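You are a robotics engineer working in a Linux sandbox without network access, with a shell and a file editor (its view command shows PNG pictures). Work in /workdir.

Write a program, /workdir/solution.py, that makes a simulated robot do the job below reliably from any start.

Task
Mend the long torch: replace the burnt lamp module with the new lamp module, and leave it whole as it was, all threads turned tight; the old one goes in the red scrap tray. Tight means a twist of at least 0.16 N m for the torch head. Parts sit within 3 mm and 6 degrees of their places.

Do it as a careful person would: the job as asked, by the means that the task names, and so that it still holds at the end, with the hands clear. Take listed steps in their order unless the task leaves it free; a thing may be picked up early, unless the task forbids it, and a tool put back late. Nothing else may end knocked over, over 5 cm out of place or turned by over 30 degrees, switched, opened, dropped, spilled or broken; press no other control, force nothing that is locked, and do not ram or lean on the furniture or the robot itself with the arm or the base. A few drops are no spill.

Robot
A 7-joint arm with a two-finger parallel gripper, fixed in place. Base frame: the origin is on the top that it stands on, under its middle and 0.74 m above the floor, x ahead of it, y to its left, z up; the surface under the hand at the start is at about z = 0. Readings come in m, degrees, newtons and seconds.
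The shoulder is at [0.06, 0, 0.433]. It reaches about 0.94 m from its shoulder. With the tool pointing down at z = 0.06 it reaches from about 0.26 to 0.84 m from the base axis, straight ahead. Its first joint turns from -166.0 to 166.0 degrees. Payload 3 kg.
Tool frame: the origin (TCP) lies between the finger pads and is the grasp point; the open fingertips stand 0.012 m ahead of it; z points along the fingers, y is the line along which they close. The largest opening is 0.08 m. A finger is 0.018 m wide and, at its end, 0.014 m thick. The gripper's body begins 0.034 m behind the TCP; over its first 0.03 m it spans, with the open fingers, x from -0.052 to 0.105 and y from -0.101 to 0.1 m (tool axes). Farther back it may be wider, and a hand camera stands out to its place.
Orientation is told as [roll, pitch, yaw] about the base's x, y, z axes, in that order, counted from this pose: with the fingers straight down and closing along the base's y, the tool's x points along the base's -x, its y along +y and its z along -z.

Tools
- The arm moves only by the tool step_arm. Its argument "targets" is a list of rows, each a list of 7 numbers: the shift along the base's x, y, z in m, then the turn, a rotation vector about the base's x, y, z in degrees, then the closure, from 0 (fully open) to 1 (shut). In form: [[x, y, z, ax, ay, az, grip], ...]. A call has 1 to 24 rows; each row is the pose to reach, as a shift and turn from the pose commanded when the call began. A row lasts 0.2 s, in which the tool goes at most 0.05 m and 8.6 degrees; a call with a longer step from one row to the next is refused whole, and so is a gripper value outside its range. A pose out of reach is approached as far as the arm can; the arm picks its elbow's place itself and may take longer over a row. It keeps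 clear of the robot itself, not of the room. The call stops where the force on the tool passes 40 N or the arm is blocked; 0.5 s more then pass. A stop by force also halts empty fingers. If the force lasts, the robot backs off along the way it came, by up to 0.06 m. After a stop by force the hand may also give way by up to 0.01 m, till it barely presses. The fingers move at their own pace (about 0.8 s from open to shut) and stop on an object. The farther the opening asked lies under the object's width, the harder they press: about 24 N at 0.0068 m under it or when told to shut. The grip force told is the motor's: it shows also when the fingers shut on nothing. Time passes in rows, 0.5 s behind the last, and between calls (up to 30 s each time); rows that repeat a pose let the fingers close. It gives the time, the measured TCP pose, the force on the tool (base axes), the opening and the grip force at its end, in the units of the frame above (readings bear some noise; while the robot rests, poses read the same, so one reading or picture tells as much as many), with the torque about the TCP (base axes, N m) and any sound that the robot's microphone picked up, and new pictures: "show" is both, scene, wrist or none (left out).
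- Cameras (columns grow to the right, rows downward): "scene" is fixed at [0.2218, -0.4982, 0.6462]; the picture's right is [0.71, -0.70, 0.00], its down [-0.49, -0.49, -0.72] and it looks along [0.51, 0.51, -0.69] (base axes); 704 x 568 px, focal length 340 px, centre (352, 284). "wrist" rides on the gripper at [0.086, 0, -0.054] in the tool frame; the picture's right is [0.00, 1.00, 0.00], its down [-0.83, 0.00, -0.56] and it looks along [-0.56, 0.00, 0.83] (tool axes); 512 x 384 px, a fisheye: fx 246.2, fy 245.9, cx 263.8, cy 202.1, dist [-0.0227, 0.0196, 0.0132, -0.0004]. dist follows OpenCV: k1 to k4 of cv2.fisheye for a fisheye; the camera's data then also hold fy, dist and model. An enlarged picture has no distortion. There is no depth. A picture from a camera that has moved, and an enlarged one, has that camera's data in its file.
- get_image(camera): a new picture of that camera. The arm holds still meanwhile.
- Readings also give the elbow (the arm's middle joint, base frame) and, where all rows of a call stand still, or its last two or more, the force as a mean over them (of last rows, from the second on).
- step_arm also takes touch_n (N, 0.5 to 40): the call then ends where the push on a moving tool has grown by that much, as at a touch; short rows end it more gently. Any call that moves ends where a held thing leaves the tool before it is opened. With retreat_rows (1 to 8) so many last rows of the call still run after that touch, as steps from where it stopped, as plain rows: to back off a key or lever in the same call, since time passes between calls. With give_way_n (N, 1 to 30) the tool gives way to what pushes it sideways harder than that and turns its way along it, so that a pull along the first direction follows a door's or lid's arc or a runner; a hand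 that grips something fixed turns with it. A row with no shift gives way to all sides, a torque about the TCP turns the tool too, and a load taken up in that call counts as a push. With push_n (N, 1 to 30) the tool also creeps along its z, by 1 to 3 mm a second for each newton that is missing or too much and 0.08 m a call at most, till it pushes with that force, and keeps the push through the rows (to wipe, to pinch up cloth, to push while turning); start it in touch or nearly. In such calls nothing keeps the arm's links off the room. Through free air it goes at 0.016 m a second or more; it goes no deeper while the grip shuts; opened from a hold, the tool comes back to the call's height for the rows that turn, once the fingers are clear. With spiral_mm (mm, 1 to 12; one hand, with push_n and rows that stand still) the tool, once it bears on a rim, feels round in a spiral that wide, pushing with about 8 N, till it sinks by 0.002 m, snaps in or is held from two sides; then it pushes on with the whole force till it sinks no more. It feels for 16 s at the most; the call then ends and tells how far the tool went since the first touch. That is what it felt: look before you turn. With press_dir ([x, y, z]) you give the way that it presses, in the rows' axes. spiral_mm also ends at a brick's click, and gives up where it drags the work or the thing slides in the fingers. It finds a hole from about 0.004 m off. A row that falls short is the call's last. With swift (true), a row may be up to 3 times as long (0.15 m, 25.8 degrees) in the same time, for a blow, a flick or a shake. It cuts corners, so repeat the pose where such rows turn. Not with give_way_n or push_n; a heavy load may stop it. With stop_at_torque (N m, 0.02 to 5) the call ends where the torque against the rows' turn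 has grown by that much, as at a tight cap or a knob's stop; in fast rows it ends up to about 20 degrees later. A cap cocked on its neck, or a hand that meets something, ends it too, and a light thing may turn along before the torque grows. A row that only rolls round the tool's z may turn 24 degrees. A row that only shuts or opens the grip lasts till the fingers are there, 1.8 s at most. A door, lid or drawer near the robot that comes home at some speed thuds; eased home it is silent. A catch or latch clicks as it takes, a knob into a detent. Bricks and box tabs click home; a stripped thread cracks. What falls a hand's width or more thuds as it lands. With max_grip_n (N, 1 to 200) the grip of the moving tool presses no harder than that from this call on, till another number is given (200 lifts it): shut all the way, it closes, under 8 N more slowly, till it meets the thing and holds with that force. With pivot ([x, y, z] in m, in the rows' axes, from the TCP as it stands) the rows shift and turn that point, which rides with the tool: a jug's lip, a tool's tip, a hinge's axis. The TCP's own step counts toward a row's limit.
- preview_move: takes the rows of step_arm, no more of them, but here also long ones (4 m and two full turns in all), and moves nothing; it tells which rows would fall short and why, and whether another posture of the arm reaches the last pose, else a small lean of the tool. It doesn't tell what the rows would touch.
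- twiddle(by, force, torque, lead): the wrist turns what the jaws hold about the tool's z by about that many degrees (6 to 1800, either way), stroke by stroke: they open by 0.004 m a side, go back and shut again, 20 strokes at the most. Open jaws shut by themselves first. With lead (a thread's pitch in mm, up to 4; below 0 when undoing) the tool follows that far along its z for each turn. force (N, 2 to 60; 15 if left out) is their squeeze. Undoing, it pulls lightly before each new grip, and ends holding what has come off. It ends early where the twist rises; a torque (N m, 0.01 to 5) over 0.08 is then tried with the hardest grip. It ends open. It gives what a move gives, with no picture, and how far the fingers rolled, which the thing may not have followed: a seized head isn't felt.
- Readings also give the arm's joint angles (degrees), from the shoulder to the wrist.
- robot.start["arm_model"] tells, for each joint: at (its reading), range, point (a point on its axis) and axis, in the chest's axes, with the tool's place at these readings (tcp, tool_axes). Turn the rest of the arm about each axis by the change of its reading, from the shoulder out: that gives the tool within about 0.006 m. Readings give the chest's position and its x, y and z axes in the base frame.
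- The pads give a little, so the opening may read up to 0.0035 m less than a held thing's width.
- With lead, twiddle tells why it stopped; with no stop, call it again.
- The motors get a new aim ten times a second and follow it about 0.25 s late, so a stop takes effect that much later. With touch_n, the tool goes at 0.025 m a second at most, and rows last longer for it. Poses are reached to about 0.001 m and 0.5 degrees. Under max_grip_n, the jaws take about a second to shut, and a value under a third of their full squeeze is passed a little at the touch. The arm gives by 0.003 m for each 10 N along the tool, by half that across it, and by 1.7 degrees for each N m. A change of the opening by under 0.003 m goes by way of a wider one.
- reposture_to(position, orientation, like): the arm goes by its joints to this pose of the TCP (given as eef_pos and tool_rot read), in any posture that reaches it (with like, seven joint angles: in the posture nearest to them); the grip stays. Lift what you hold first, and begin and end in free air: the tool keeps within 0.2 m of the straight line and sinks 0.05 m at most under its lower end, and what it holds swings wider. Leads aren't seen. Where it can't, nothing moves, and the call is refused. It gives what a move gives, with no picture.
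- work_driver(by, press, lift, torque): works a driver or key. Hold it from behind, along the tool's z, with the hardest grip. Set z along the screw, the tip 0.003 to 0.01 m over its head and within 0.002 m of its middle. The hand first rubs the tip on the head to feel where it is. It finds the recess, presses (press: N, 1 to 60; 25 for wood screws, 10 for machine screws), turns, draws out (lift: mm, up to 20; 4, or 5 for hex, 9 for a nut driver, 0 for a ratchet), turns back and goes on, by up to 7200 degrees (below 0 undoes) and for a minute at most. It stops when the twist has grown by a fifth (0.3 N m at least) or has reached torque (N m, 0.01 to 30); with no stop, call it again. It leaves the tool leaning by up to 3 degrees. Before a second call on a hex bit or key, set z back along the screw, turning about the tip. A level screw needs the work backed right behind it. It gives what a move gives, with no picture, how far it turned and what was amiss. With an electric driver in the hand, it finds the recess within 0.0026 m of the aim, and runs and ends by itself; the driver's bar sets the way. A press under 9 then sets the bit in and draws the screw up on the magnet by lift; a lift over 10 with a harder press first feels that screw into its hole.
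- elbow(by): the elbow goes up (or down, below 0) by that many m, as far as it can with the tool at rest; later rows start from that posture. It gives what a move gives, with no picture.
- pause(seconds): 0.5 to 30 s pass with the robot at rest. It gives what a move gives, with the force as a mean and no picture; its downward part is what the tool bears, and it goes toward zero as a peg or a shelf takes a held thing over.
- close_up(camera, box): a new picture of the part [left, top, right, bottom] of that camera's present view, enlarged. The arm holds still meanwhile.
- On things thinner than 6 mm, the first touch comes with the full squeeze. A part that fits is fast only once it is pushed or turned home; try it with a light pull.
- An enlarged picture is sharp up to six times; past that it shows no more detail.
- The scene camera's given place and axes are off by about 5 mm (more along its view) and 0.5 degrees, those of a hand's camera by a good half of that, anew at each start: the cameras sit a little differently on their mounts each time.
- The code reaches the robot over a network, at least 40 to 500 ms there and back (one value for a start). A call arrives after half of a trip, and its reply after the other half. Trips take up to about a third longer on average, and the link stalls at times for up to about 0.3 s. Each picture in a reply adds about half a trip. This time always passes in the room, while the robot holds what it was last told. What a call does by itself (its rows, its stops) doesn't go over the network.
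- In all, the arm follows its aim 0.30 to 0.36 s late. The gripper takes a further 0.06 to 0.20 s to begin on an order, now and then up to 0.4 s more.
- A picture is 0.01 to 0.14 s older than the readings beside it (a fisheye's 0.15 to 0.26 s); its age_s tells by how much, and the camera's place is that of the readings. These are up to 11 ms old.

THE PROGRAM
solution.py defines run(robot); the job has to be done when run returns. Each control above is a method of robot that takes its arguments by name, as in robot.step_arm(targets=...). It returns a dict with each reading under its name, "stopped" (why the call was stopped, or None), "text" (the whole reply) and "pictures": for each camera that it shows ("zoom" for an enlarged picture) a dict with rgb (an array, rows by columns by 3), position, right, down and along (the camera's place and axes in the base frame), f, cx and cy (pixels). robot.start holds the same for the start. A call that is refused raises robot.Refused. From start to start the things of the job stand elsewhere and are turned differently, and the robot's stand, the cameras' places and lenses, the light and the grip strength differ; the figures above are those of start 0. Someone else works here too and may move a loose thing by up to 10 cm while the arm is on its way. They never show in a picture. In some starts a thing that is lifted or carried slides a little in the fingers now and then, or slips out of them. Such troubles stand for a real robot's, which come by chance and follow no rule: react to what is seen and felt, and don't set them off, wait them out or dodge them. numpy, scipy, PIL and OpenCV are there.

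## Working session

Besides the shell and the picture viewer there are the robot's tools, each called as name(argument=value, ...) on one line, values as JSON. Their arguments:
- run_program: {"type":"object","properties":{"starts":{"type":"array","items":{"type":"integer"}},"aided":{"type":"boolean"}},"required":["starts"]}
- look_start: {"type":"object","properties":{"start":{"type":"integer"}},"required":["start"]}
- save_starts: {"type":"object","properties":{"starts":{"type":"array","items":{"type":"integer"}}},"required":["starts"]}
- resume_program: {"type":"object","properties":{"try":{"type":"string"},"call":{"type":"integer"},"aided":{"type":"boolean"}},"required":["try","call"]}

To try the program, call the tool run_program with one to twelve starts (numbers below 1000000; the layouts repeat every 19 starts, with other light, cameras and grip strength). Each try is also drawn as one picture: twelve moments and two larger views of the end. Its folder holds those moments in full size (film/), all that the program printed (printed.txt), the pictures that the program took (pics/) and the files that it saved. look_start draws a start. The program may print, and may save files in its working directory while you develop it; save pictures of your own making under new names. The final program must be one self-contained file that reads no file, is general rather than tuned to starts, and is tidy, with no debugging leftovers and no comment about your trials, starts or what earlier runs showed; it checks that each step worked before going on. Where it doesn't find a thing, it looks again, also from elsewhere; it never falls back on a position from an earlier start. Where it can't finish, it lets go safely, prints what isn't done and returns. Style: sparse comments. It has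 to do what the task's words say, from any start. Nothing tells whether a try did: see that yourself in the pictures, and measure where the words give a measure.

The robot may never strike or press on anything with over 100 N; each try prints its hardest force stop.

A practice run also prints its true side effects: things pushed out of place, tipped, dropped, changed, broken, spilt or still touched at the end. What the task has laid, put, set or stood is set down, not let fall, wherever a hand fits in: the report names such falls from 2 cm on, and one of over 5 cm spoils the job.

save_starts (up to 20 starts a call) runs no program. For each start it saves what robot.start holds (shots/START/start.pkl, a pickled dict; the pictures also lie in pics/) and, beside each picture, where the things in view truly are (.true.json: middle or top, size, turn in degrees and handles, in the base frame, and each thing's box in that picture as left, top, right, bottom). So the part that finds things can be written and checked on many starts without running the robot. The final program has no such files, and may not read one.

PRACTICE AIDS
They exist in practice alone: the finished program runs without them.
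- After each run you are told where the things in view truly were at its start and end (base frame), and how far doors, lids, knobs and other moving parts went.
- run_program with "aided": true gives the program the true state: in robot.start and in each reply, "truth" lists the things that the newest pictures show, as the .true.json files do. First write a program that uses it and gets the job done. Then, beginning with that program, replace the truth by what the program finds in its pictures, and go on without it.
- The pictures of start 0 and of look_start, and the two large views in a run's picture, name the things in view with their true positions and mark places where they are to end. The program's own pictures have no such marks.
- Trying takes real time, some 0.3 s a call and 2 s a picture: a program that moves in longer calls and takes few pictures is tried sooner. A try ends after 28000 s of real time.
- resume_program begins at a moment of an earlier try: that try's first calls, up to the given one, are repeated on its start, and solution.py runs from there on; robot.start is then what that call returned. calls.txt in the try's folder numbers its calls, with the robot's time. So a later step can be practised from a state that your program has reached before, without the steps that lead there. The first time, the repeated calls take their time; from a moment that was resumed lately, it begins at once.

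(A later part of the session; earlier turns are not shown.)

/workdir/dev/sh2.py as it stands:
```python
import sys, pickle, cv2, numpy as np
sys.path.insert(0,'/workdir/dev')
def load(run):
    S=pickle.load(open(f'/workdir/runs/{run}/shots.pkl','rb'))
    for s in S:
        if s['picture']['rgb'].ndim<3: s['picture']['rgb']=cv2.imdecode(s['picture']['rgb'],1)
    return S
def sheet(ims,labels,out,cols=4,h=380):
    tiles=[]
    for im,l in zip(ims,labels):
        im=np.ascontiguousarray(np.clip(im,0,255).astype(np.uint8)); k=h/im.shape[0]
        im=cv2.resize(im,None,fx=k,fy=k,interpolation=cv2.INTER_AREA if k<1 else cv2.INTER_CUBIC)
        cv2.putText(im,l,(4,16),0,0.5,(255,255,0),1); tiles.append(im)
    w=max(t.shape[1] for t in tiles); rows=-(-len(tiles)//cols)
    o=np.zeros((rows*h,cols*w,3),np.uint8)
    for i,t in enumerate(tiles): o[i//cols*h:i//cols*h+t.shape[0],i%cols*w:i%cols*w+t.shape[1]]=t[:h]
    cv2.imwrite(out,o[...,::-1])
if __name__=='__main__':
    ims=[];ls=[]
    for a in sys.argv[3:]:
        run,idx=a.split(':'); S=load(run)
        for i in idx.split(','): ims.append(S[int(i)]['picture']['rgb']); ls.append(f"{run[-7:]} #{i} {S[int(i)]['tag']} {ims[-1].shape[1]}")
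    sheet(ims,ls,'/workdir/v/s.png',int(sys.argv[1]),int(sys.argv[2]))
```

run_program(starts=[115,2001,120,121,122,123,124,125,126,127,129,132], aided=true)

```text
start 115: the program ran to its end; ended at 509 s after 252 calls; force stops 0; side effects: none; picture: runs/019_start115/film.png
truly, at the start (base frame, m): lamp module middle [0.669, 0.269, 0.012], turned -159.0 degrees; reflector middle [0.384, 0.27, 0.146], turned 0.0 degrees; torch head middle [0.384, 0.27, 0.14], turned 0.0 degrees; burnt lamp module middle [0.384, 0.27, 0.128], turned 0.0 degrees; scrap tray top [0.544, 0.282, 0.004], turned 116.0 degrees; long torch body middle [0.384, 0.27, 0.066], turned 0.0 degrees; leaflet middle [0.45, 0.505, 0.133], turned -5.0 degrees; red scrap tray middle [0.544, 0.282, 0.011], turned 116.0 degrees
truly, at the end (base frame, m): lamp module middle [0.384, 0.27, 0.128], turned -135.0 degrees; reflector middle [0.384, 0.27, 0.146], turned -142.0 degrees; torch head middle [0.384, 0.27, 0.14], turned -11.0 degrees; burnt lamp module middle [0.546, 0.282, 0.016], turned -6.0 degrees; scrap tray top [0.544, 0.282, 0.004], turned 116.0 degrees; long torch body middle [0.384, 0.27, 0.066], turned -4.0 degrees; leaflet middle [0.45, 0.505, 0.133], turned -5.0 degrees; red scrap tray middle [0.544, 0.282, 0.011], turned 116.0 degrees
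The torch is mended.

start 2001: the program ran to its end; ended at 528 s after 292 calls; force stops 0; side effects: none; picture: runs/019_start2001/film.png
truly, at the start (base frame, m): lamp module middle [0.446, 0.248, 0.012], turned -48.0 degrees; reflector middle [0.434, 0.32, 0.146], turned 0.0 degrees; torch head middle [0.434, 0.32, 0.14], turned 0.0 degrees; burnt lamp module middle [0.434, 0.32, 0.128], turned 0.0 degrees; scrap tray top [0.712, 0.351, 0.004], turned 23.0 degrees; long torch body middle [0.434, 0.32, 0.066], turned 0.0 degrees; leaflet middle [0.428, 0.565, 0.133], turned -1.0 degrees
truly, at the end (base frame, m): lamp module middle [0.434, 0.32, 0.128], turned -22.0 degrees; reflector middle [0.433, 0.32, 0.146], turned 11.0 degrees; torch head middle [0.434, 0.32, 0.14], turned 56.0 degrees; burnt lamp module middle [0.708, 0.348, 0.016], turned 6.0 degrees; scrap tray top [0.712, 0.351, 0.004], turned 23.0 degrees; long torch body middle [0.434, 0.32, 0.066], turned -4.0 degrees; leaflet middle [0.428, 0.565, 0.133], turned -1.0 degrees; red scrap tray middle [0.712, 0.351, 0.011], turned 23.0 degrees
The torch is mended.

start 120: the program ran to its end; ended at 680 s after 378 calls; force stops 0; side effects: none; picture: runs/019_start120/film.png
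truly, at the start (base frame, m): lamp module middle [0.446, 0.248, 0.012], turned -48.0 degrees; reflector middle [0.434, 0.32, 0.146], turned 0.0 degrees; torch head middle [0.434, 0.32, 0.14], turned 0.0 degrees; burnt lamp module middle [0.434, 0.32, 0.128], turned 0.0 degrees; scrap tray top [0.712, 0.351, 0.004], turned 23.0 degrees; long torch body middle [0.434, 0.32, 0.066], turned 0.0 degrees; red scrap tray middle [0.712, 0.351, 0.011], turned 23.0 degrees; leaflet middle [0.428, 0.565, 0.133], turned -1.0 degrees
truly, at the end (base frame, m): lamp module middle [0.434, 0.319, 0.128], turned 108.0 degrees; reflector middle [0.434, 0.319, 0.146], turned 98.0 degrees; torch head middle [0.434, 0.32, 0.14], turned 105.0 degrees; burnt lamp module middle [0.721, 0.351, 0.016], turned -95.0 degrees; scrap tray top [0.712, 0.351, 0.004], turned 23.0 degrees; long torch body middle [0.434, 0.32, 0.066], turned -4.0 degrees; leaflet middle [0.428, 0.565, 0.133], turned -1.0 degrees; red scrap tray middle [0.712, 0.351, 0.011], turned 23.0 degrees
The torch is mended.

start 121: the program ran to its end; ended at 1263 s after 656 calls; force stops 0; side effects: torch head on the floor; picture: runs/019_start121/film.png
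truly, at the start (base frame, m): lamp module middle [0.615, -0.15, 0.012], turned 52.0 degrees; reflector middle [0.498, -0.045, 0.146], turned -45.0 degrees; torch head middle [0.498, -0.045, 0.14], turned -45.0 degrees; scrap tray top [0.488, -0.234, 0.004], turned -37.0 degrees; long torch body middle [0.498, -0.045, 0.066], turned -45.0 degrees; red scrap tray middle [0.488, -0.234, 0.011], turned -37.0 degrees; leaflet middle [0.681, 0.09, 0.133], turned -37.0 degrees
truly, at the end (base frame, m): lamp module middle [0.498, -0.046, 0.128], turned 76.0 degrees; reflector middle [0.497, -0.046, 0.146], turned -57.0 degrees; burnt lamp module middle [0.489, -0.235, 0.016], turned -54.0 degrees; scrap tray top [0.488, -0.235, 0.004], turned -37.0 degrees; long torch body middle [0.498, -0.045, 0.066], turned -42.0 degrees; leaflet middle [0.681, 0.09, 0.133], turned -37.0 degrees
Stopped, because the torch head was not found. Not done: putting the torch together with the new lamp module; tightening the torch head.

start 122: the program ran to its end; ended at 416 s after 192 calls; force stops 0; side effects: torch burnt was dropped, not set down; picture: runs/019_start122/film.png
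truly, at the start (base frame, m): lamp module middle [0.074, -0.284, 0.012], turned -173.0 degrees; reflector middle [0.22, -0.284, 0.146], turned -90.0 degrees; torch head middle [0.22, -0.284, 0.14], turned -90.0 degrees; burnt lamp module middle [0.22, -0.284, 0.128], turned -90.0 degrees; scrap tray top [0.244, -0.411, 0.004], turned -111.0 degrees; leaflet middle [0.466, -0.243, 0.133], turned -93.0 degrees; long torch body middle [0.22, -0.284, 0.066], turned -90.0 degrees
truly, at the end (base frame, m): lamp module middle [0.074, -0.284, 0.012], turned -173.0 degrees; reflector middle [0.085, -0.445, 0.014], turned -113.0 degrees; torch head middle [0.315, -0.229, 0.028], turned -98.0 degrees; burnt lamp module middle [0.241, -0.386, 0.016], turned -91.0 degrees; scrap tray top [0.245, -0.411, 0.004], turned -111.0 degrees; long torch body middle [0.22, -0.284, 0.066], turned -86.0 degrees; red scrap tray middle [0.245, -0.411, 0.011], turned -111.0 degrees; leaflet middle [0.466, -0.243, 0.133], turned -93.0 degrees
Stopped, because the burnt lamp module could not be grasped. Not done: scrapping the burnt lamp module; putting the torch together with the new lamp module; tightening the torch head.

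start 123: the program ran to its end; ended at 807 s after 437 calls; force stops 0; side effects: none; picture: runs/019_start123/film.png
truly, at the start (base frame, m): lamp module middle [0.456, 0.301, 0.012], turned 18.0 degrees; reflector middle [0.384, 0.22, 0.146], turned 0.0 degrees; torch head middle [0.384, 0.22, 0.14], turned 0.0 degrees; burnt lamp module middle [0.384, 0.22, 0.128], turned 0.0 degrees; scrap tray top [0.53, 0.142, 0.004], turned 147.0 degrees; red scrap tray middle [0.53, 0.142, 0.011], turned 147.0 degrees; long torch body middle [0.384, 0.22, 0.066], turned 0.0 degrees
truly, at the end (base frame, m): lamp module middle [0.384, 0.22, 0.128], turned 23.0 degrees; reflector middle [0.384, 0.219, 0.146], turned -118.0 degrees; torch head middle [0.384, 0.22, 0.14], turned 8.0 degrees; burnt lamp module middle [0.53, 0.142, 0.016], turned -14.0 degrees; scrap tray top [0.53, 0.142, 0.004], turned 147.0 degrees; long torch body middle [0.384, 0.22, 0.066], turned -4.0 degrees; leaflet middle [0.35, 0.461, 0.133], turned 1.0 degrees; red scrap tray middle [0.53, 0.142, 0.011], turned 147.0 degrees
The torch is mended.

start 124: the program ran to its end; ended at 1177 s after 849 calls; force stops 0; side effects: none; picture: runs/019_start124/film.png
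truly, at the start (base frame, m): lamp module middle [0.282, 0.387, 0.012], turned 12.0 degrees; torch head middle [0.234, 0.32, 0.14], turned 0.0 degrees; scrap tray top [0.466, 0.297, 0.004], turned -154.0 degrees; red scrap tray middle [0.466, 0.297, 0.011], turned -154.0 degrees; long torch body middle [0.234, 0.32, 0.066], turned 0.0 degrees
truly, at the end (base frame, m): lamp module middle [0.234, 0.321, 0.128], turned -9.0 degrees; reflector middle [0.234, 0.322, 0.148], turned -35.0 degrees; torch head middle [0.234, 0.32, 0.14], turned 1.0 degrees; burnt lamp module middle [0.467, 0.297, 0.016], turned -122.0 degrees; scrap tray top [0.466, 0.297, 0.004], turned -154.0 degrees; long torch body middle [0.234, 0.32, 0.066], turned -4.0 degrees; leaflet middle [0.276, 0.562, 0.133], turned -4.0 degrees; red scrap tray middle [0.466, 0.297, 0.011], turned -154.0 degrees
The torch is mended.

start 125: the program ran to its end; ended at 611 s after 333 calls; force stops 0; side effects: none; picture: runs/019_start125/film.png
truly, at the start (base frame, m): lamp module middle [0.483, -0.089, 0.012], turned 177.0 degrees; reflector middle [0.427, -0.116, 0.146], turned -45.0 degrees; torch head middle [0.427, -0.116, 0.14], turned -45.0 degrees; burnt lamp module middle [0.427, -0.116, 0.128], turned -45.0 degrees; scrap tray top [0.544, -0.188, 0.004], turned -10.0 degrees; long torch body middle [0.427, -0.116, 0.066], turned -45.0 degrees; leaflet middle [0.65, 0.004, 0.133], turned -48.0 degrees; red scrap tray middle [0.544, -0.188, 0.011], turned -10.0 degrees
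truly, at the end (base frame, m): lamp module middle [0.427, -0.116, 0.128], turned 131.0 degrees; reflector middle [0.427, -0.115, 0.146], turned -85.0 degrees; torch head middle [0.427, -0.116, 0.14], turned 46.0 degrees; burnt lamp module middle [0.542, -0.188, 0.016], turned -116.0 degrees; scrap tray top [0.544, -0.188, 0.004], turned -10.0 degrees; long torch body middle [0.427, -0.116, 0.066], turned -49.0 degrees; leaflet middle [0.65, 0.004, 0.133], turned -48.0 degrees; red scrap tray middle [0.544, -0.188, 0.011], turned -10.0 degrees
The torch is mended.

start 126: the program ran to its end; ended at 223 s after 123 calls; force stops 0; side effects: none; picture: runs/019_start126/film.png
truly, at the start (base frame, m): lamp module middle [0.281, -0.388, 0.012], turned 156.0 degrees; reflector middle [0.27, -0.284, 0.146], turned -90.0 degrees; torch head middle [0.27, -0.284, 0.14], turned -90.0 degrees; burnt lamp module middle [0.27, -0.284, 0.128], turned -90.0 degrees; scrap tray top [0.288, -0.5, 0.004], turned 43.0 degrees; long torch body middle [0.27, -0.284, 0.066], turned -90.0 degrees; leaflet middle [0.494, -0.312, 0.133], turned -92.0 degrees; red scrap tray middle [0.288, -0.5, 0.011], turned 43.0 degrees
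truly, at the end (base frame, m): lamp module middle [0.281, -0.388, 0.012], turned 156.0 degrees; reflector middle [0.307, -0.026, 0.019], turned -15.0 degrees; torch head middle [0.162, -0.303, 0.028], turned -129.0 degrees; burnt lamp module middle [0.27, -0.284, 0.128], turned -86.0 degrees; scrap tray top [0.288, -0.5, 0.004], turned 43.0 degrees; long torch body middle [0.27, -0.284, 0.066], turned -86.0 degrees; leaflet middle [0.494, -0.312, 0.133], turned -92.0 degrees
Stopped, because the arm did not get where it should (stopped in row 2: the arm was blocked (arm near the robot's body); the commanded pose is now the measured one). Not done: taking the torch apart; scrapping the burnt lamp module; putting the torch together with the new lamp module; tightening the torch head.

start 127: the program ran to its end; ended at 654 s after 301 calls; force stops 1, the hardest at 41 N; side effects: torch burnt was dropped, not set down; picture: runs/019_start127/film.png
truly, at the start (base frame, m): lamp module middle [0.369, 0.403, 0.012], turned -80.0 degrees; reflector middle [0.334, 0.32, 0.146], turned 0.0 degrees; torch head middle [0.334, 0.32, 0.14], turned 0.0 degrees; burnt lamp module middle [0.334, 0.32, 0.128], turned 0.0 degrees; scrap tray top [0.411, 0.18, 0.004], turned -74.0 degrees; long torch body middle [0.334, 0.32, 0.066], turned 0.0 degrees; red scrap tray middle [0.411, 0.18, 0.011], turned -74.0 degrees
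truly, at the end (base frame, m): lamp module middle [0.369, 0.403, 0.012], turned -80.0 degrees; reflector middle [0.494, 0.32, 0.014], turned -9.0 degrees; torch head middle [0.199, 0.321, 0.028], turned 100.0 degrees; burnt lamp module middle [0.438, 0.397, 0.022], turned 16.0 degrees; scrap tray top [0.408, 0.36, 0.025], turned 19.0 degrees; long torch body middle [0.334, 0.32, 0.066], turned 0.0 degrees; leaflet middle [0.426, 0.543, 0.133], turned 2.0 degrees; red scrap tray middle [0.411, 0.361, 0.031], turned 19.0 degrees
Stopped, because the scrap tray was not found. Not done: scrapping the burnt lamp module; putting the torch together with the new lamp module; tightening the torch head.

start 129: the program ran to its end; ended at 503 s after 272 calls; force stops 0; side effects: none; picture: runs/019_start129/film.png
truly, at the start (base frame, m): lamp module middle [0.663, 0.335, 0.012], turned 60.0 degrees; reflector middle [0.634, 0.27, 0.146], turned 0.0 degrees; torch head middle [0.634, 0.27, 0.14], turned 0.0 degrees; burnt lamp module middle [0.634, 0.27, 0.128], turned 0.0 degrees; scrap tray top [0.785, 0.297, 0.004], turned -176.0 degrees; long torch body middle [0.634, 0.27, 0.066], turned 0.0 degrees
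truly, at the end (base frame, m): lamp module middle [0.593, 0.178, 0.017], turned -1.0 degrees; reflector middle [0.502, 0.293, 0.014], turned 67.0 degrees; torch head middle [0.566, 0.148, 0.028], turned 35.0 degrees; burnt lamp module middle [0.784, 0.295, 0.016], turned 0.0 degrees; scrap tray top [0.785, 0.296, 0.004], turned -176.0 degrees; long torch body middle [0.634, 0.27, 0.066], turned 3.0 degrees; leaflet middle [0.644, 0.515, 0.133], turned 1.0 degrees; yellow collar bit middle [0.186, 0.375, 0.033], turned 0.0 degrees
Stopped, because the hand does not fit round the new lamp module. Not done: putting the torch together with the new lamp module; tightening the torch head.

start 132: the program ran to its end; ended at 895 s after 485 calls; force stops 0; side effects: none; picture: runs/019_start132/film.png
truly, at the start (base frame, m): lamp module middle [0.455, 0.308, 0.012], turned -101.0 degrees; reflector middle [0.334, 0.22, 0.146], turned 0.0 degrees; torch head middle [0.334, 0.22, 0.14], turned 0.0 degrees; burnt lamp module middle [0.334, 0.22, 0.128], turned 0.0 degrees; scrap tray top [0.542, 0.115, 0.004], turned 42.0 degrees; leaflet middle [0.289, 0.472, 0.133], turned 0.0 degrees; long torch body middle [0.334, 0.22, 0.066], turned 0.0 degrees; red scrap tray middle [0.542, 0.115, 0.011], turned 42.0 degrees
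truly, at the end (base frame, m): lamp module middle [0.334, 0.22, 0.128], turned -92.0 degrees; reflector middle [0.333, 0.22, 0.146], turned -38.0 degrees; torch head middle [0.334, 0.22, 0.14], turned 131.0 degrees; burnt lamp module middle [0.542, 0.114, 0.016], turned -41.0 degrees; scrap tray top [0.542, 0.115, 0.004], turned 42.0 degrees; long torch body middle [0.334, 0.22, 0.066], turned -4.0 degrees; leaflet middle [0.289, 0.472, 0.133], turned 0.0 degrees; red scrap tray middle [0.542, 0.115, 0.011], turned 42.0 degrees
The torch is mended.
```

```bash
cd /workdir/runs; f() { cut -c1-185 019_start$1/log.txt | grep -v "force on the tool changed" | grep -v "   free " | grep -v "sound:" | sed -e 's/; the commanded pose.*//' ; }; for s in 127 122 126 129; do echo "== $s"; f $s | sed -n '/FORCED/,$p' | head -75; done
```

```text
== 127
273s FORCED DROP burnt lamp module [395.2, 208.9]
282s SEARCH burnt lamp module [395.0, 208.4, 199.6]
300s   tray #40 [397.2, 169.8] 111 q 0.67 [0.397, 0.17, 0.004]
300s   guesses #40 [[399.7, 129.2], [397.2, 134.0], [424.6, 141.2]] true [0.4, 0.13, 0.017] tilt 90 yaw 112.0
322s   inspected False None true [0.4, 0.13, 0.017] tilt 90 yaw 112.0
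341s   inspected False None true [0.4, 0.13, 0.017] tilt 90 yaw 112.0
361s   inspected False None true [0.4, 0.13, 0.017] tilt 90 yaw 112.0
381s   WRONG COLOUR burnt lamp module
381s   WRONG COLOUR burnt lamp module
381s   WRONG COLOUR burnt lamp module
381s   WRONG COLOUR burnt lamp module
381s     marks -0.13 [332.6, 319.9, 128.5] tilt 19 dir 174
381s     marks 0.00 [332.6, 319.9, 128.5] tilt 161 dir -6
381s   inspected True [332.6, 319.9, 128.5] tilt 161 dir -6 true [0.4, 0.13, 0.017] tilt 90 yaw 112.0
381s FOUND burnt lamp module [332.6, 319.9, 128.5] tilt 161 dir -6 true [0.4, 0.13, 0.017] tilt 90 yaw 112.0
381s grasp burnt lamp module turn 124 lean 10 slanted False gap 0.042
391s   nearby #53 burnt lamp module [346.0, 318.8, 128.5] tilt 160 dir 2 q 0.41 true [0.4, 0.13, 0.017] tilt 90 yaw 112.0
391s grasp burnt lamp module turn 121 lean -18 slanted False gap 0.042
398s   nearby #54 burnt lamp module [342.0, 318.0, 128.5] tilt 160 dir -9 q 0.31 true [0.4, 0.13, 0.017] tilt 90 yaw 112.0
398s SEARCH burnt lamp module [346.0, 318.8, 128.5]
415s   WRONG COLOUR burnt lamp module
415s   WRONG COLOUR burnt lamp module
415s   WRONG COLOUR burnt lamp module
415s   WRONG COLOUR burnt lamp module
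415s   WRONG COLOUR burnt lamp module
415s   inspected False None true [0.4, 0.13, 0.017] tilt 90 yaw 112.0
435s   tray #60 [396.4, 170.6] 111 q 0.60 [0.397, 0.17, 0.004]
435s   guesses #60 [[396.1, 131.1], [393.9, 134.7], [424.0, 149.9]] true [0.4, 0.13, 0.017] tilt 90 yaw 112.0
458s     marks 0.02 [398.1, 129.0, 16.8] tilt 90 dir 21
458s     marks -0.01 [398.1, 129.0, 16.8] tilt 90 dir -159
458s   inspected True [398.1, 129.0, 16.8] tilt 90 dir 21 true [0.4, 0.13, 0.017] tilt 90 yaw 112.0
458s FOUND burnt lamp module [398.1, 129.0, 16.8] tilt 90 dir 21 true [0.4, 0.13, 0.017] tilt 90 yaw 112.0
458s grasp burnt lamp module turn -0 lean 0 slanted False gap 0.042
467s   nearby #64 burnt lamp module [399.0, 129.6, 16.8] tilt 90 dir 21 q 0.53 true [0.4, 0.13, 0.017] tilt 90 yaw 112.0
480s close burnt lamp module True 0.0273
489s   tray #65 [319.9, 430.1] 131 q 0.38 [0.379, 0.21, 0.095]
507s   tray #68 [25.9, -172.2] 94 q 0.20 [0.39, 0.13, 0.316]
525s   tray #71 [130.9, -189.4] 28 q 0.20 [0.346, 0.36, 0.316]
543s   tray #74 [219.4, 14.6] 25 q 0.22 [0.461, 0.417, 0.316]
561s   tray #77 [388.9, -238.9] 14 q 0.24 [0.193, 0.478, 0.316]
579s   tray #80 [96.4, -157.2] 90 q 0.21 [0.464, 0.162, 0.316]
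603s   tray #83 [574.9, 649.8] 142 q 0.29 [0.242, 0.237, 0.316]
606s   held #84 burnt lamp module moved [6.5, 0.0, -5.5] [215.2, 199.9, 333.7] tilt 100 dir -11 q 0.42 true [0.223, 0.2, 0.329] tilt 90 yaw 79.0
627s   held #86 burnt lamp module moved [-2.8, 0.0, 2.6] [560.3, 194.3, 85.3] tilt 60 dir 51 q 0.35 true [0.562, 0.199, 0.085] tilt 65 yaw 137.0
632s   touched [1.2, -0.0, 5.8]
635s set down False [559.4, 189.8] lean -25
644s    stop: the force on the tool passed its limit at 41 N (the readings are from after the stop); the [7.4, -1.2, -0.8]
654s cpu 86
== 122
226s FORCED DROP burnt lamp module [238.5, -373.2]
233s SEARCH burnt lamp module [238.2, -372.9, 200.3]
249s   tray #26 [244.2, -411.5] 69 q 0.70 [0.244, -0.411, 0.004]
249s   guesses #26 [[239.0, -385.9], [238.6, -387.0], [296.4, -245.7]] true [0.24, -0.386, 0.016] tilt 0 yaw -91.0
269s     marks 0.23 [240.2, -385.8, 15.4] tilt 0 dir 0
269s     marks 0.00 [240.2, -385.8, 15.4] tilt 180 dir -180
269s   inspected True [240.2, -385.8, 15.4] tilt 0 dir 0 true [0.24, -0.386, 0.016] tilt 0 yaw -91.0
269s FOUND burnt lamp module [240.2, -385.8, 15.4] tilt 0 dir 0 true [0.24, -0.386, 0.016] tilt 0 yaw -91.0
269s grasp burnt lamp module turn 45 lean 30 slanted False gap 0.037
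269s grasp burnt lamp module turn 45 lean 30 slanted False gap 0.037
287s   nearby #30 burnt lamp module [240.0, -385.8, 15.4] tilt 0 dir 0 q 0.62 true [0.24, -0.386, 0.016] tilt 0 yaw -91.0
291s   touched [-0.3, -0.4, 5.6]
293s grasp burnt lamp module turn 45 lean 30 slanted False gap 0.037
300s   nearby #31 burnt lamp module [240.0, -385.8, 15.4] tilt 0 dir 0 q 0.61 true [0.24, -0.386, 0.016] tilt 0 yaw -91.0
305s   touched [0.1, 0.2, 5.5]
307s grasp burnt lamp module turn 45 lean 30 slanted False gap 0.037
315s   nearby #32 burnt lamp module [240.2, -386.0, 15.4] tilt 0 dir 0 q 0.62 true [0.24, -0.386, 0.016] tilt 0 yaw -91.0
319s   touched [-0.0, 0.4, 5.5]
321s grasp burnt lamp module turn 45 lean 30 slanted False gap 0.037
329s   nearby #33 burnt lamp module [240.2, -386.0, 15.4] tilt 0 dir 0 q 0.62 true [0.24, -0.386, 0.016] tilt 0 yaw -91.0
333s   touched [0.6, -0.5, 5.6]
335s grasp burnt lamp module turn 45 lean 30 slanted False gap 0.037
343s   nearby #34 burnt lamp module [240.4, -386.4, 15.4] tilt 0 dir 0 q 0.62 true [0.24, -0.386, 0.016] tilt 0 yaw -91.0
348s   touched [0.1, -0.6, 5.6]
349s grasp burnt lamp module turn 175 lean 0 slanted False gap 0.037
363s   nearby #35 burnt lamp module [240.7, -386.5, 15.4] tilt 0 dir 0 q 0.61 true [0.241, -0.386, 0.016] tilt 0 yaw -91.0
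367s   touched [0.3, -0.2, 5.7]
369s grasp burnt lamp module turn -45 lean 0 slanted False gap 0.037
384s   nearby #36 burnt lamp module [240.5, -386.4, 15.4] tilt 0 dir 0 q 0.63 true [0.241, -0.386, 0.016] tilt 0 yaw -91.0
388s   touched [0.2, -0.1, 5.8]
390s grasp burnt lamp module turn 170 lean 10 slanted False gap 0.037
405s   nearby #37 burnt lamp module [240.5, -386.4, 15.4] tilt 0 dir 0 q 0.61 true [0.241, -0.386, 0.016] tilt 0 yaw -91.0
409s   touched [-0.3, 0.2, 5.7]
416s cpu 75
== 126
177s FORCED DROP reflector [277.1, -265.0]
184s SEARCH reflector [274.9, -266.2, 202.0]
197s   inspected False None true [0.307, -0.026, 0.019] tilt 90 yaw -15.0
212s   tray #25 [284.3, -496.9] 42 q 0.44 [0.288, -0.5, 0.004]
212s   guesses #25 [[305.6, -30.0], [322.1, -471.0], [363.4, 158.3]] true [0.307, -0.026, 0.019] tilt 90 yaw -15.0
220s    stop: stopped in row 2: the arm was blocked (arm near the robot's body)
223s cpu 30
== 129
138s FORCED DROP torch head [634.2, 214.7]
145s SEARCH torch head [634.2, 215.5, 199.6]
159s   tray #17 [784.2, 296.0] 4 q 0.55 [0.785, 0.297, 0.004]
159s   guesses #17 [[640.2, 145.4], [759.9, 305.7], [775.6, 306.2]] true [0.639, 0.143, 0.025] tilt 90 yaw 6.0
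176s   WRONG COLOUR torch head
185s     marks -0.04 [638.9, 142.8, 24.3] tilt 90 dir 96
185s     marks 0.19 [638.9, 142.8, 24.3] tilt 90 dir -84
185s   inspected True [638.9, 142.8, 24.3] tilt 90 dir -84 true [0.639, 0.143, 0.025] tilt 90 yaw 6.0
185s FOUND torch head [638.9, 142.8, 24.3] tilt 90 dir -84 true [0.639, 0.143, 0.025] tilt 90 yaw 6.0
185s grasp torch head turn 82 lean -25 slanted False gap 0.073
190s   nearby #22 torch head [638.7, 144.6, 24.3] tilt 90 dir -84 q 0.68 true [0.639, 0.143, 0.025] tilt 90 yaw 6.0
204s   held #23 torch head moved [6.7, -0.0, 6.8] [639.8, 141.2, 54.5] tilt 66 dir -84 q 0.57 true [0.639, 0.143, 0.063] tilt 90 yaw 6.0
222s   held #25 torch head moved [-5.1, -0.0, -4.3] [536.4, 156.2, 81.7] tilt 17 dir -15 q 0.72 true [0.534, 0.157, 0.084] tilt 24 yaw 38.0
228s   touched [-0.8, -0.2, 11.6]
232s   nearby #26 torch head [566.1, 148.7, 27.5] tilt 0 dir 0 q 0.57 true [0.566, 0.149, 0.028] tilt 0 yaw 35.0
232s   WRONG COLOUR torch head
249s     marks 0.65 [566.6, 148.8, 27.5] tilt 0 dir 0
249s     marks 0.00 [566.6, 148.8, 27.5] tilt 180 dir -180
249s   inspected True [566.6, 148.8, 27.5] tilt 0 dir 0 true [0.566, 0.149, 0.028] tilt 0 yaw 35.0
249s set down True [588.1, 142.9] lean 41
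249s grasp reflector turn 30 lean 0.0 slanted False gap 0.061
258s   nearby #30 reflector [633.9, 269.6, 146.0] tilt 0 dir 0 q 0.58 true [0.634, 0.27, 0.146] tilt 0 yaw 4.0
268s close reflector True 0.037
272s   held #31 reflector moved [-0.9, 0.0, 1.0] [635.7, 271.2, 186.4] tilt 0 dir 70 q 0.52 true [0.635, 0.271, 0.187] tilt 0 yaw 4.0
278s   held #33 reflector moved [0.1, 0.0, -0.1] [500.7, 294.2, 83.1] tilt 0 dir -79 q 0.58 true [0.501, 0.294, 0.084] tilt 0 yaw 67.0
284s   touched [0.5, 0.6, 11.2]
287s   nearby #34 reflector [502.2, 293.0, 14.0] tilt 0 dir 0 q 0.54 true [0.502, 0.293, 0.014] tilt 0 yaw 67.0
287s set down True [501.3, 293.2] lean -0
287s grasp burnt lamp module turn 30 lean 0.0 slanted False gap 0.042
294s   nearby #35 burnt lamp module [633.9, 269.6, 127.4] tilt 0 dir 0 q 0.50 true [0.634, 0.27, 0.128] tilt 0 yaw 3.0
303s close burnt lamp module True 0.0246
313s   tray #36 [785.0, 294.5] 3 q 0.62 [0.785, 0.297, 0.004]
313s   held #37 burnt lamp module moved [-0.3, 0.0, 0.3] [784.8, 295.9, 107.1] tilt 11 dir -127 q 0.55 true [0.785, 0.296, 0.108] tilt 10 yaw 0.0
320s   touched [0.4, -0.6, 11.2]
323s   nearby #38 burnt lamp module [784.3, 295.0, 15.4] tilt 0 dir 0 q 0.67 true [0.784, 0.295, 0.016] tilt 0 yaw 0.0
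323s set down True [784.2, 296.0] lean -10
323s grasp new lamp module turn 85 lean 30 slanted False gap 0.042
333s   nearby #39 new lamp module [663.3, 335.1, 11.4] tilt 0 dir 0 q 0.63 true [0.663, 0.335, 0.012] tilt 0 yaw 60.0
343s close new lamp module True 0.0246
353s FORCED DROP new lamp module [634.0, 269.0]
361s SEARCH new lamp module [634.5, 269.4, 200.6]
375s   WRONG COLOUR new lamp module
375s   WRONG COLOUR new lamp module
375s   WRONG COLOUR new lamp module
375s   WRONG COLOUR new lamp module
375s   inspected False None true [0.593, 0.178, 0.017] tilt 49 yaw -1.0
391s   tray #45 [782.7, 295.2] 184 q 0.60 [0.785, 0.296, 0.004]
391s   guesses #45 [[782.7, 295.2], [595.9, 184.5], [747.3, 265.2]] true [0.593, 0.178, 0.017] tilt 49 yaw -1.0
410s   inspected False None true [0.593, 0.178, 0.017] tilt 49 yaw -1.0
435s     marks 0.52 [592.9, 177.6, 16.9] tilt 49 dir 66
435s     marks -0.09 [592.9, 177.6, 16.9] tilt 131 dir -114
435s   inspected True [592.9, 177.6, 16.9] tilt 49 dir 66 true [0.593, 0.178, 0.017] tilt 49 yaw -1.0
435s FOUND new lamp module [592.9, 177.6, 16.9] tilt 49 dir 66 true [0.593, 0.178, 0.017] tilt 49 yaw -1.0
435s grasp new lamp module turn 47 lean 10 slanted False gap 0.037
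445s   nearby #53 new lamp module [592.6, 177.1, 16.9] tilt 49 dir 65 q 0.35 true [0.593, 0.178, 0.017] tilt 49 yaw -1.0
445s SEARCH new lamp module [592.9, 177.6, 16.9]
462s   tray #56 [782.7, 296.7] 5 q 0.45 [0.785, 0.296, 0.004]
462s   guesses #56 [[782.7, 294.2], [177.7, 237.6], [183.6, 303.2]] true [0.593, 0.178, 0.017] tilt 49 yaw -1.0
480s   inspected False None true [0.593, 0.178, 0.017] tilt 49 yaw -1.0
497s   WRONG COLOUR new lamp module
497s   WRONG COLOUR new lamp module
497s     marks -0.08 [173.6, 237.1, 12.4] tilt 11 dir 155
497s     marks 0.00 [173.6, 237.1, 12.4] tilt 169 dir -25
497s   inspected True [173.6, 237.1, 12.4] tilt 169 dir -25 true [0.593, 0.178, 0.017] tilt 49 yaw -1.0
497s FOUND new lamp module [173.6, 237.1, 12.4] tilt 169 dir -25 true [0.593, 0.178, 0.017] tilt 49 yaw -1.0
502s cpu 85
```

View /workdir/runs/019_start127/film.png

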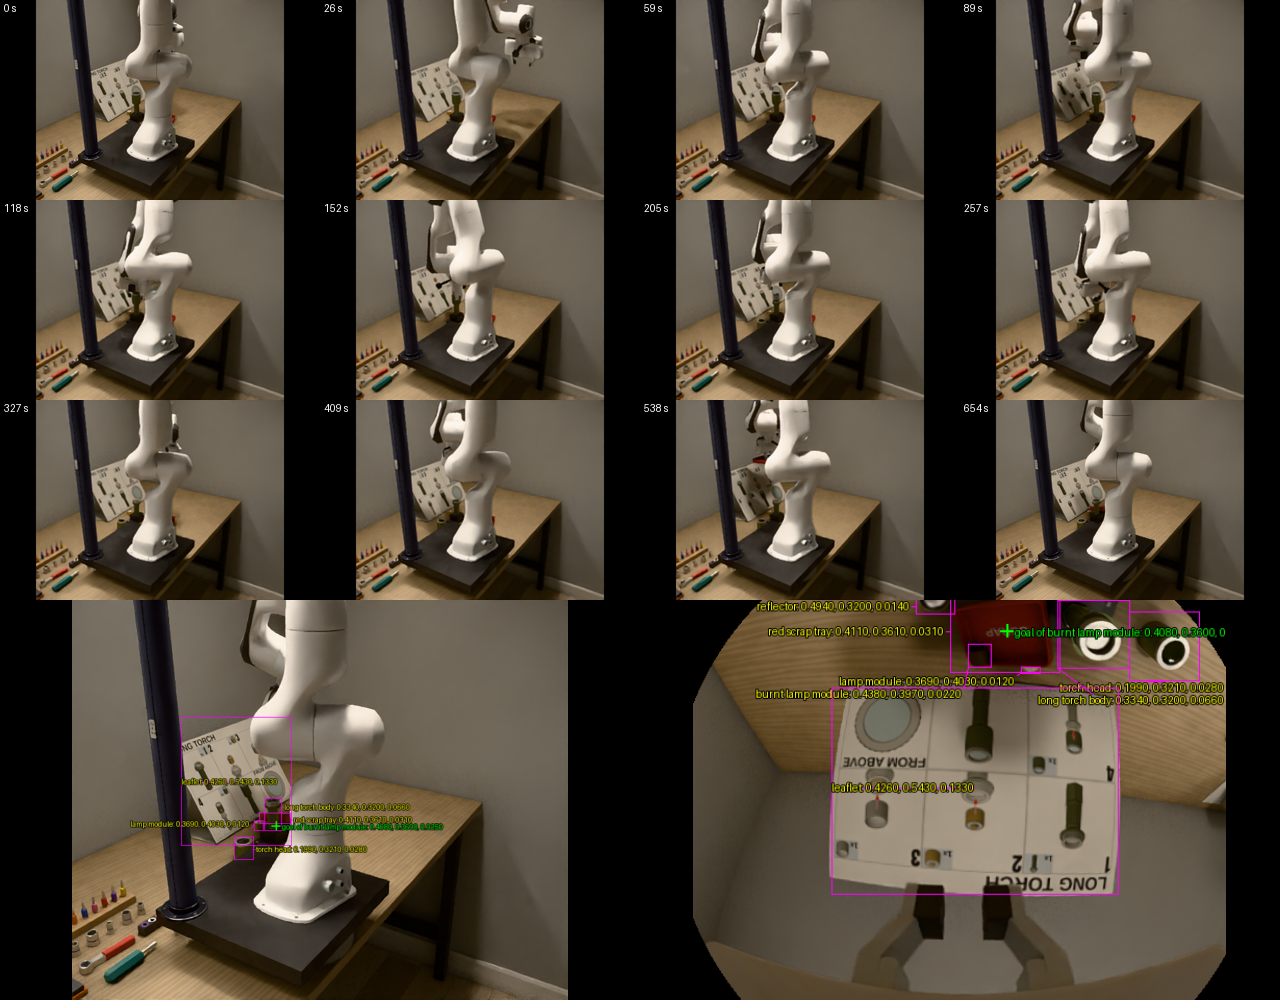

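```bash
cd /workdir/runs; f() { cut -c1-175 019_start$1/log.txt | grep -v "force on the tool changed" | grep -v "   free " | grep -v "sound:" | grep -v -E "WRONG|marks|NOT BARE|inspected True" | sed -e 's/; the commanded pose.*//' ; }; echo == 124; f 124 | sed -n '/FORCED/,$p' | head -150 | grep -v twist; echo == 121;  f 121 | sed -n '/FORCED DROP torch/,$p' | head -14; echo == 115; f 115 | grep "new lamp" | head -5; echo == 2001; f 2001 | grep -E "new lamp|put on|neck" | head -24
```

```text
== 124
222s FORCED DROP burnt lamp module [268.4, 316.2]
229s SEARCH burnt lamp module [268.0, 315.2, 198.5]
244s   inspected False None true [0.331, 0.304, 0.012] tilt 180 yaw -170.0 STALE
259s   tray #35 [467.3, 296.6] 25 q 0.53 [0.466, 0.297, 0.004]
259s   guesses #35 [[331.0, 303.2], [431.5, 312.0], [493.9, 289.1]] true [0.331, 0.304, 0.012] tilt 180 yaw -170.0
279s FOUND burnt lamp module [331.4, 303.9, 11.4] tilt 180 dir -180 true [0.331, 0.304, 0.012] tilt 180 yaw -170.0
279s grasp burnt lamp module turn -20 lean 0 slanted False gap 0.042
290s   nearby #39 burnt lamp module [332.4, 304.5, 11.4] tilt 180 dir 0 q 0.52 true [0.331, 0.304, 0.012] tilt 180 yaw -170.0
301s close burnt lamp module True 0.0254
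308s   tray #40 [465.1, 296.6] 28 q 0.62 [0.466, 0.297, 0.004]
308s   held #41 burnt lamp module moved [2.2, 0.0, -1.5] [466.7, 294.6, 106.8] tilt 167 dir 76 q 0.53 true [0.467, 0.295, 0.106] tilt 180 yaw -122.0
316s   touched [0.0, -0.2, 11.1]
319s   nearby #42 burnt lamp module [467.6, 298.7, 15.4] tilt 0 dir 0 q 0.37 true [0.467, 0.297, 0.016] tilt 180 yaw -122.0
334s set down True [467.3, 296.6] lean 0
334s grasp new lamp module turn 45 lean 20 slanted False gap 0.042
349s   nearby #46 new lamp module [281.8, 386.9, 11.4] tilt 0 dir 0 q 0.64 true [0.282, 0.387, 0.012] tilt 0 yaw 12.0
358s close new lamp module True 0.025
367s FORCED DROP new lamp module [258.0, 353.5]
375s SEARCH new lamp module [257.9, 353.3, 200.7]
390s   inspected False None true [0.268, 0.44, 0.012] tilt 180 yaw -14.0
406s   tray #52 [466.6, 297.4] 25 q 0.48 [0.466, 0.297, 0.004]
406s   guesses #52 [[267.3, 440.3], [469.1, 294.8], [121.7, 337.0]] true [0.268, 0.44, 0.012] tilt 180 yaw -14.0
426s FOUND new lamp module [267.7, 439.4, 11.4] tilt 0 dir 0 true [0.268, 0.44, 0.012] tilt 180 yaw -14.0
426s grasp new lamp module turn 35 lean -10 slanted False gap 0.042
442s   nearby #56 new lamp module [267.6, 440.9, 11.4] tilt 0 dir 0 q 0.47 true [0.268, 0.44, 0.012] tilt 180 yaw -14.0
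452s close new lamp module True 0.0257
460s   nearby #57 neck [234.2, 320.0, 118.8] tilt 0 dir 0 q 0.75 true [0.234, 0.32, 0.066] tilt 0 yaw 3.0
460s   held #58 new lamp module moved [0.8, 0.0, -2.0] [234.3, 318.8, 187.8] tilt 1 dir -73 q 0.61 true [0.234, 0.318, 0.187] tilt 180 yaw -7.0
465s   held #59 new lamp module moved [0.5, 0.0, -0.3] [233.9, 318.9, 139.9] tilt 0 dir -137 q 0.54 true [0.234, 0.319, 0.138] tilt 179 yaw -7.0
468s   touched [-0.0, -0.1, 5.9]
472s   nearby #60 new lamp module [233.5, 321.1, 127.4] tilt 0 dir 0 q 0.40 true [0.234, 0.319, 0.128] tilt 180 yaw -7.0
472s put on neck True
472s grasp reflector turn 45 lean 0 slanted False gap 0.061
478s   nearby #61 reflector [101.9, 342.5, 14.0] tilt 0 dir 0 q 0.52 true [0.102, 0.342, 0.014] tilt 0 yaw 40.0
487s close reflector True 0.038
495s   nearby #62 new lamp module [234.1, 320.3, 127.4] tilt 0 dir 0 q 0.45 true [0.234, 0.319, 0.128] tilt 180 yaw -7.0
495s   held #63 reflector moved [-0.4, -0.0, 0.8] [234.3, 320.2, 206.3] tilt 1 dir 87 q 0.65 true [0.234, 0.32, 0.207] tilt 0 yaw 19.0
499s   held #64 reflector moved [0.0, 0.0, 0.0] [234.0, 320.5, 160.1] tilt 0 dir 129 q 0.62 true [0.234, 0.32, 0.161] tilt 0 yaw 18.0
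502s   touched [0.1, -0.2, 5.8]
506s   nearby #65 reflector [233.4, 321.8, 146.0] tilt 0 dir 0 q 0.50 true [0.234, 0.32, 0.149] tilt 0 yaw 18.0
506s put on new lamp module True
506s grasp torch head turn 30 lean 0 slanted False gap 0.073
512s   nearby #66 torch head [300.8, 201.9, 27.5] tilt 0 dir 0 q 0.71 true [0.301, 0.202, 0.028] tilt 0 yaw -48.0
527s   nearby #67 reflector [233.6, 321.2, 146.0] tilt 0 dir 0 q 0.43 true [0.234, 0.32, 0.149] tilt 0 yaw 18.0
527s   held #68 torch head moved [-0.9, -0.0, 0.7] [233.8, 320.5, 240.4] tilt 0 dir 43 q 0.73 true [0.234, 0.32, 0.242] tilt 0 yaw -11.0
533s   held #69 torch head moved [-0.1, 0.0, 0.1] [234.6, 319.8, 194.2] tilt 0 dir 43 q 0.73 true [0.235, 0.319, 0.195] tilt 0 yaw -11.0
539s   touched [0.5, 0.4, 13.8]
603s    stop: stopped in row 3: the torque grew by the amount asked
680s    stop: stopped in row 2: the torque grew by the amount asked
755s    stop: stopped in row 2: the torque grew by the amount asked
831s    stop: stopped in row 2: the torque grew by the amount asked
905s    stop: stopped in row 2: the torque grew by the amount asked
980s    stop: stopped in row 2: the torque grew by the amount asked
1054s    stop: stopped in row 2: the torque grew by the amount asked
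== 121
795s FORCED DROP torch head [450.0, -72.9]
804s SEARCH torch head [449.9, -73.4, 199.9]
821s   tray #108 [488.8, -234.1] 142 q 0.57 [0.488, -0.235, 0.004]
821s   guesses #108 [[463.0, -227.1], [464.5, -224.4], [507.3, -232.8]] true [-0.126, -0.594, -0.712] tilt 180 yaw 86.0
839s   inspected False None true [-0.126, -0.594, -0.712] tilt 180 yaw 86.0
856s   inspected False None true [-0.126, -0.594, -0.712] tilt 180 yaw 86.0
872s   inspected False None true [-0.126, -0.594, -0.712] tilt 180 yaw 86.0
890s   inspected False None true [-0.126, -0.594, -0.712] tilt 180 yaw 86.0
908s   tray #123 [489.5, -234.1] 143 q 0.55 [0.488, -0.235, 0.004]
908s   guesses #123 [[465.2, -224.4], [512.1, -231.6], [462.9, -225.9]] true [-0.126, -0.594, -0.712] tilt 180 yaw 86.0
926s   inspected False None true [-0.126, -0.594, -0.712] tilt 180 yaw 86.0
942s   inspected False None true [-0.126, -0.594, -0.712] tilt 180 yaw 86.0
959s   inspected False None true [-0.126, -0.594, -0.712] tilt 180 yaw 86.0
979s   tray #135 [491.0, -231.8] 142 q 0.56 [0.488, -0.235, 0.004]
== 115
254s grasp new lamp module turn 30 lean 0 slanted False gap 0.042
260s   nearby #27 new lamp module [668.4, 268.7, 11.4] tilt 0 dir 0 q 0.77 true [0.669, 0.269, 0.012] tilt 0 yaw -159.0
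272s close new lamp module True 0.0251
281s   held #29 new lamp module moved [-0.2, 0.0, 0.1] [384.2, 270.2, 185.7] tilt 1 dir -95 q 0.60 true [0.384, 0.27, 0.187] tilt 0 yaw -129.0
288s   held #30 new lamp module moved [-0.2, -0.0, 0.1] [383.3, 269.8, 139.4] tilt 0 dir -169 q 0.61 true [0.383, 0.269, 0.141] tilt 0 yaw -129.0
== 2001
229s grasp new lamp module turn 30 lean -25 slanted True gap 0.042
245s   nearby #27 new lamp module [446.2, 247.7, 11.4] tilt 0 dir 0 q 0.79 true [0.446, 0.248, 0.012] tilt 0 yaw -48.0
254s close new lamp module True 0.0248
262s   nearby #28 neck [433.9, 319.8, 118.8] tilt 0 dir 0 q 0.64 true [0.434, 0.32, 0.066] tilt 0 yaw 3.0
262s   held #29 new lamp module moved [-0.8, -0.0, 1.5] [433.8, 321.2, 184.9] tilt 8 dir 86 q 0.44 true [0.434, 0.32, 0.187] tilt 0 yaw -25.0
266s   held #30 new lamp module moved [0.7, 0.0, -1.0] [433.8, 318.7, 140.1] tilt 2 dir -89 q 0.46 true [0.434, 0.318, 0.141] tilt 8 yaw -25.0
271s   nearby #31 neck [434.0, 319.6, 118.8] tilt 0 dir 0 q 0.60 true [0.434, 0.32, 0.066] tilt 0 yaw 3.0
271s   held #32 new lamp module moved [-1.1, -0.0, 1.3] [433.8, 321.4, 185.1] tilt 1 dir 82 q 0.44 true [0.434, 0.319, 0.187] tilt 6 yaw -25.0
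278s   held #33 new lamp module moved [0.6, -0.0, -0.9] [433.0, 318.8, 138.9] tilt 1 dir -98 q 0.45 true [0.433, 0.318, 0.14] tilt 7 yaw -24.0
283s   nearby #34 neck [434.2, 320.2, 118.8] tilt 0 dir 0 q 0.62 true [0.434, 0.32, 0.066] tilt 0 yaw 3.0
283s   held #35 new lamp module moved [-0.7, -0.0, 1.0] [434.3, 320.8, 185.7] tilt 2 dir 86 q 0.44 true [0.434, 0.319, 0.187] tilt 6 yaw -25.0
290s   held #36 new lamp module moved [1.9, 0.0, -1.4] [433.8, 317.4, 139.9] tilt 1 dir -94 q 0.45 true [0.434, 0.318, 0.141] tilt 8 yaw -24.0
292s   held #37 new lamp module moved [-2.0, 0.0, 2.4] [434.0, 320.4, 139.0] tilt 1 dir -94 q 0.44 true [0.434, 0.318, 0.141] tilt 8 yaw -24.0
298s   held #39 new lamp module moved [1.7, 0.0, -3.1] [413.5, 208.5, 84.0] tilt 1 dir -116 q 0.44 true [0.414, 0.209, 0.085] tilt 0 yaw -40.0
308s   nearby #40 new lamp module [415.1, 212.6, 11.4] tilt 0 dir 0 q 0.76 true [0.415, 0.212, 0.012] tilt 0 yaw -40.0
308s put on neck False
308s grasp new lamp module turn 30 lean 0 slanted False gap 0.042
316s   nearby #41 new lamp module [415.1, 212.6, 11.4] tilt 0 dir 0 q 0.75 true [0.415, 0.212, 0.012] tilt 0 yaw -40.0
327s close new lamp module True 0.0252
335s   nearby #42 neck [434.2, 319.7, 118.8] tilt 0 dir 0 q 0.65 true [0.434, 0.32, 0.066] tilt 0 yaw 3.0
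335s   held #43 new lamp module moved [-0.1, -0.0, 0.4] [433.8, 319.9, 185.4] tilt 1 dir -84 q 0.60 true [0.434, 0.32, 0.187] tilt 0 yaw -15.0
341s   held #44 new lamp module moved [0.2, 0.0, -0.1] [435.2, 319.1, 138.3] tilt 0 dir 164 q 0.56 true [0.435, 0.319, 0.14] tilt 1 yaw -15.0
349s   nearby #45 new lamp module [434.2, 319.5, 127.4] tilt 0 dir 0 q 0.67 true [0.434, 0.319, 0.128] tilt 0 yaw -15.0
349s put on neck True
```

```bash
cd /workdir; grep -E "marks|free" runs/019_start124/log.txt | sed -n '/^426s/p' | cut -c1-120; grep -E "bezel|put on|twist|load" runs/019_start124/log.txt | sed -n '12,200p' | awk '{ if ($2=="twist") printf "%s ", $3; else print substr($0,1,90)}' | head -40; python3 dev/sh2.py 7 250 019_start124:53,54,55,56,60,62,65 019_start127:41,42,43,50,51,52,53 019_start129:49,50,51,52,53,60,61
```

```text
426s     free #55 3 [267.7, 439.4, 9.9] tilt 1 dir -83 q 0.59
426s     free #55 3 [267.9, 439.8, 11.3] tilt 4 dir 74 q 0.59
426s     free #55 3 [269.6, 438.9, 11.4] tilt 15 dir 173 q 0.52
426s     free #55 3 [266.2, 440.5, 13.8] tilt 71 dir 170 q 0.23
426s     free #55 3 [270.1, 440.1, 14.4] tilt 88 dir -4 q 0.21
426s     marks 0.04 [267.7, 439.4, 11.4] tilt 0 dir 0
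426s     marks 0.00 [267.7, 439.4, 11.4] tilt 180 dir -180
140s   load 1.0
472s put on neck True
506s put on new lamp module True
-0.03 -0.02 0.02 0.02 0.05 0.08 0.05 0.06 0.05 0.07 0.07 0.05 0.06 0.07 0.06 0.07 -0.04 0.02 0.05 0.08 0.05 0.05 0.07 0.07 0.06 0.07 0.08 0.07 0.09 0.08 0.06 0.09 -0.04 0.01 0.08 0.08 0.08 0.07 0.10 0.08 0.10 0.11 0.09 0.08 0.10 0.09 0.12 0.10 -0.00 0.01 0.10 0.13 0.12 0.12 0.11 0.10 0.13 0.11 0.11 0.11 0.15 0.13 0.13 0.13 -0.05 0.01 0.09 0.12 0.12 0.15 0.11 0.11 0.12 0.13 0.15 0.03 0.13 0.16 0.12 0.13 -0.03 0.00 0.14 0.11 0.11 0.14 0.14 0.13 0.14 0.15 0.14 0.12 0.12 0.13 0.15 0.13 -0.07 -0.02 0.15 0.15 0.14 0.15 0.16 0.17 0.17 0.16 0.20 0.18 0.16 0.17 0.17 0.17 -0.04 0.03 0.19 0.19 0.20 0.20 0.22 0.22 0.23 0.28 1173s   bezel #70 [234.1, 319.9, 164.4] tilt 0 dir 0 q 0.73
1173s put on reflector True
```

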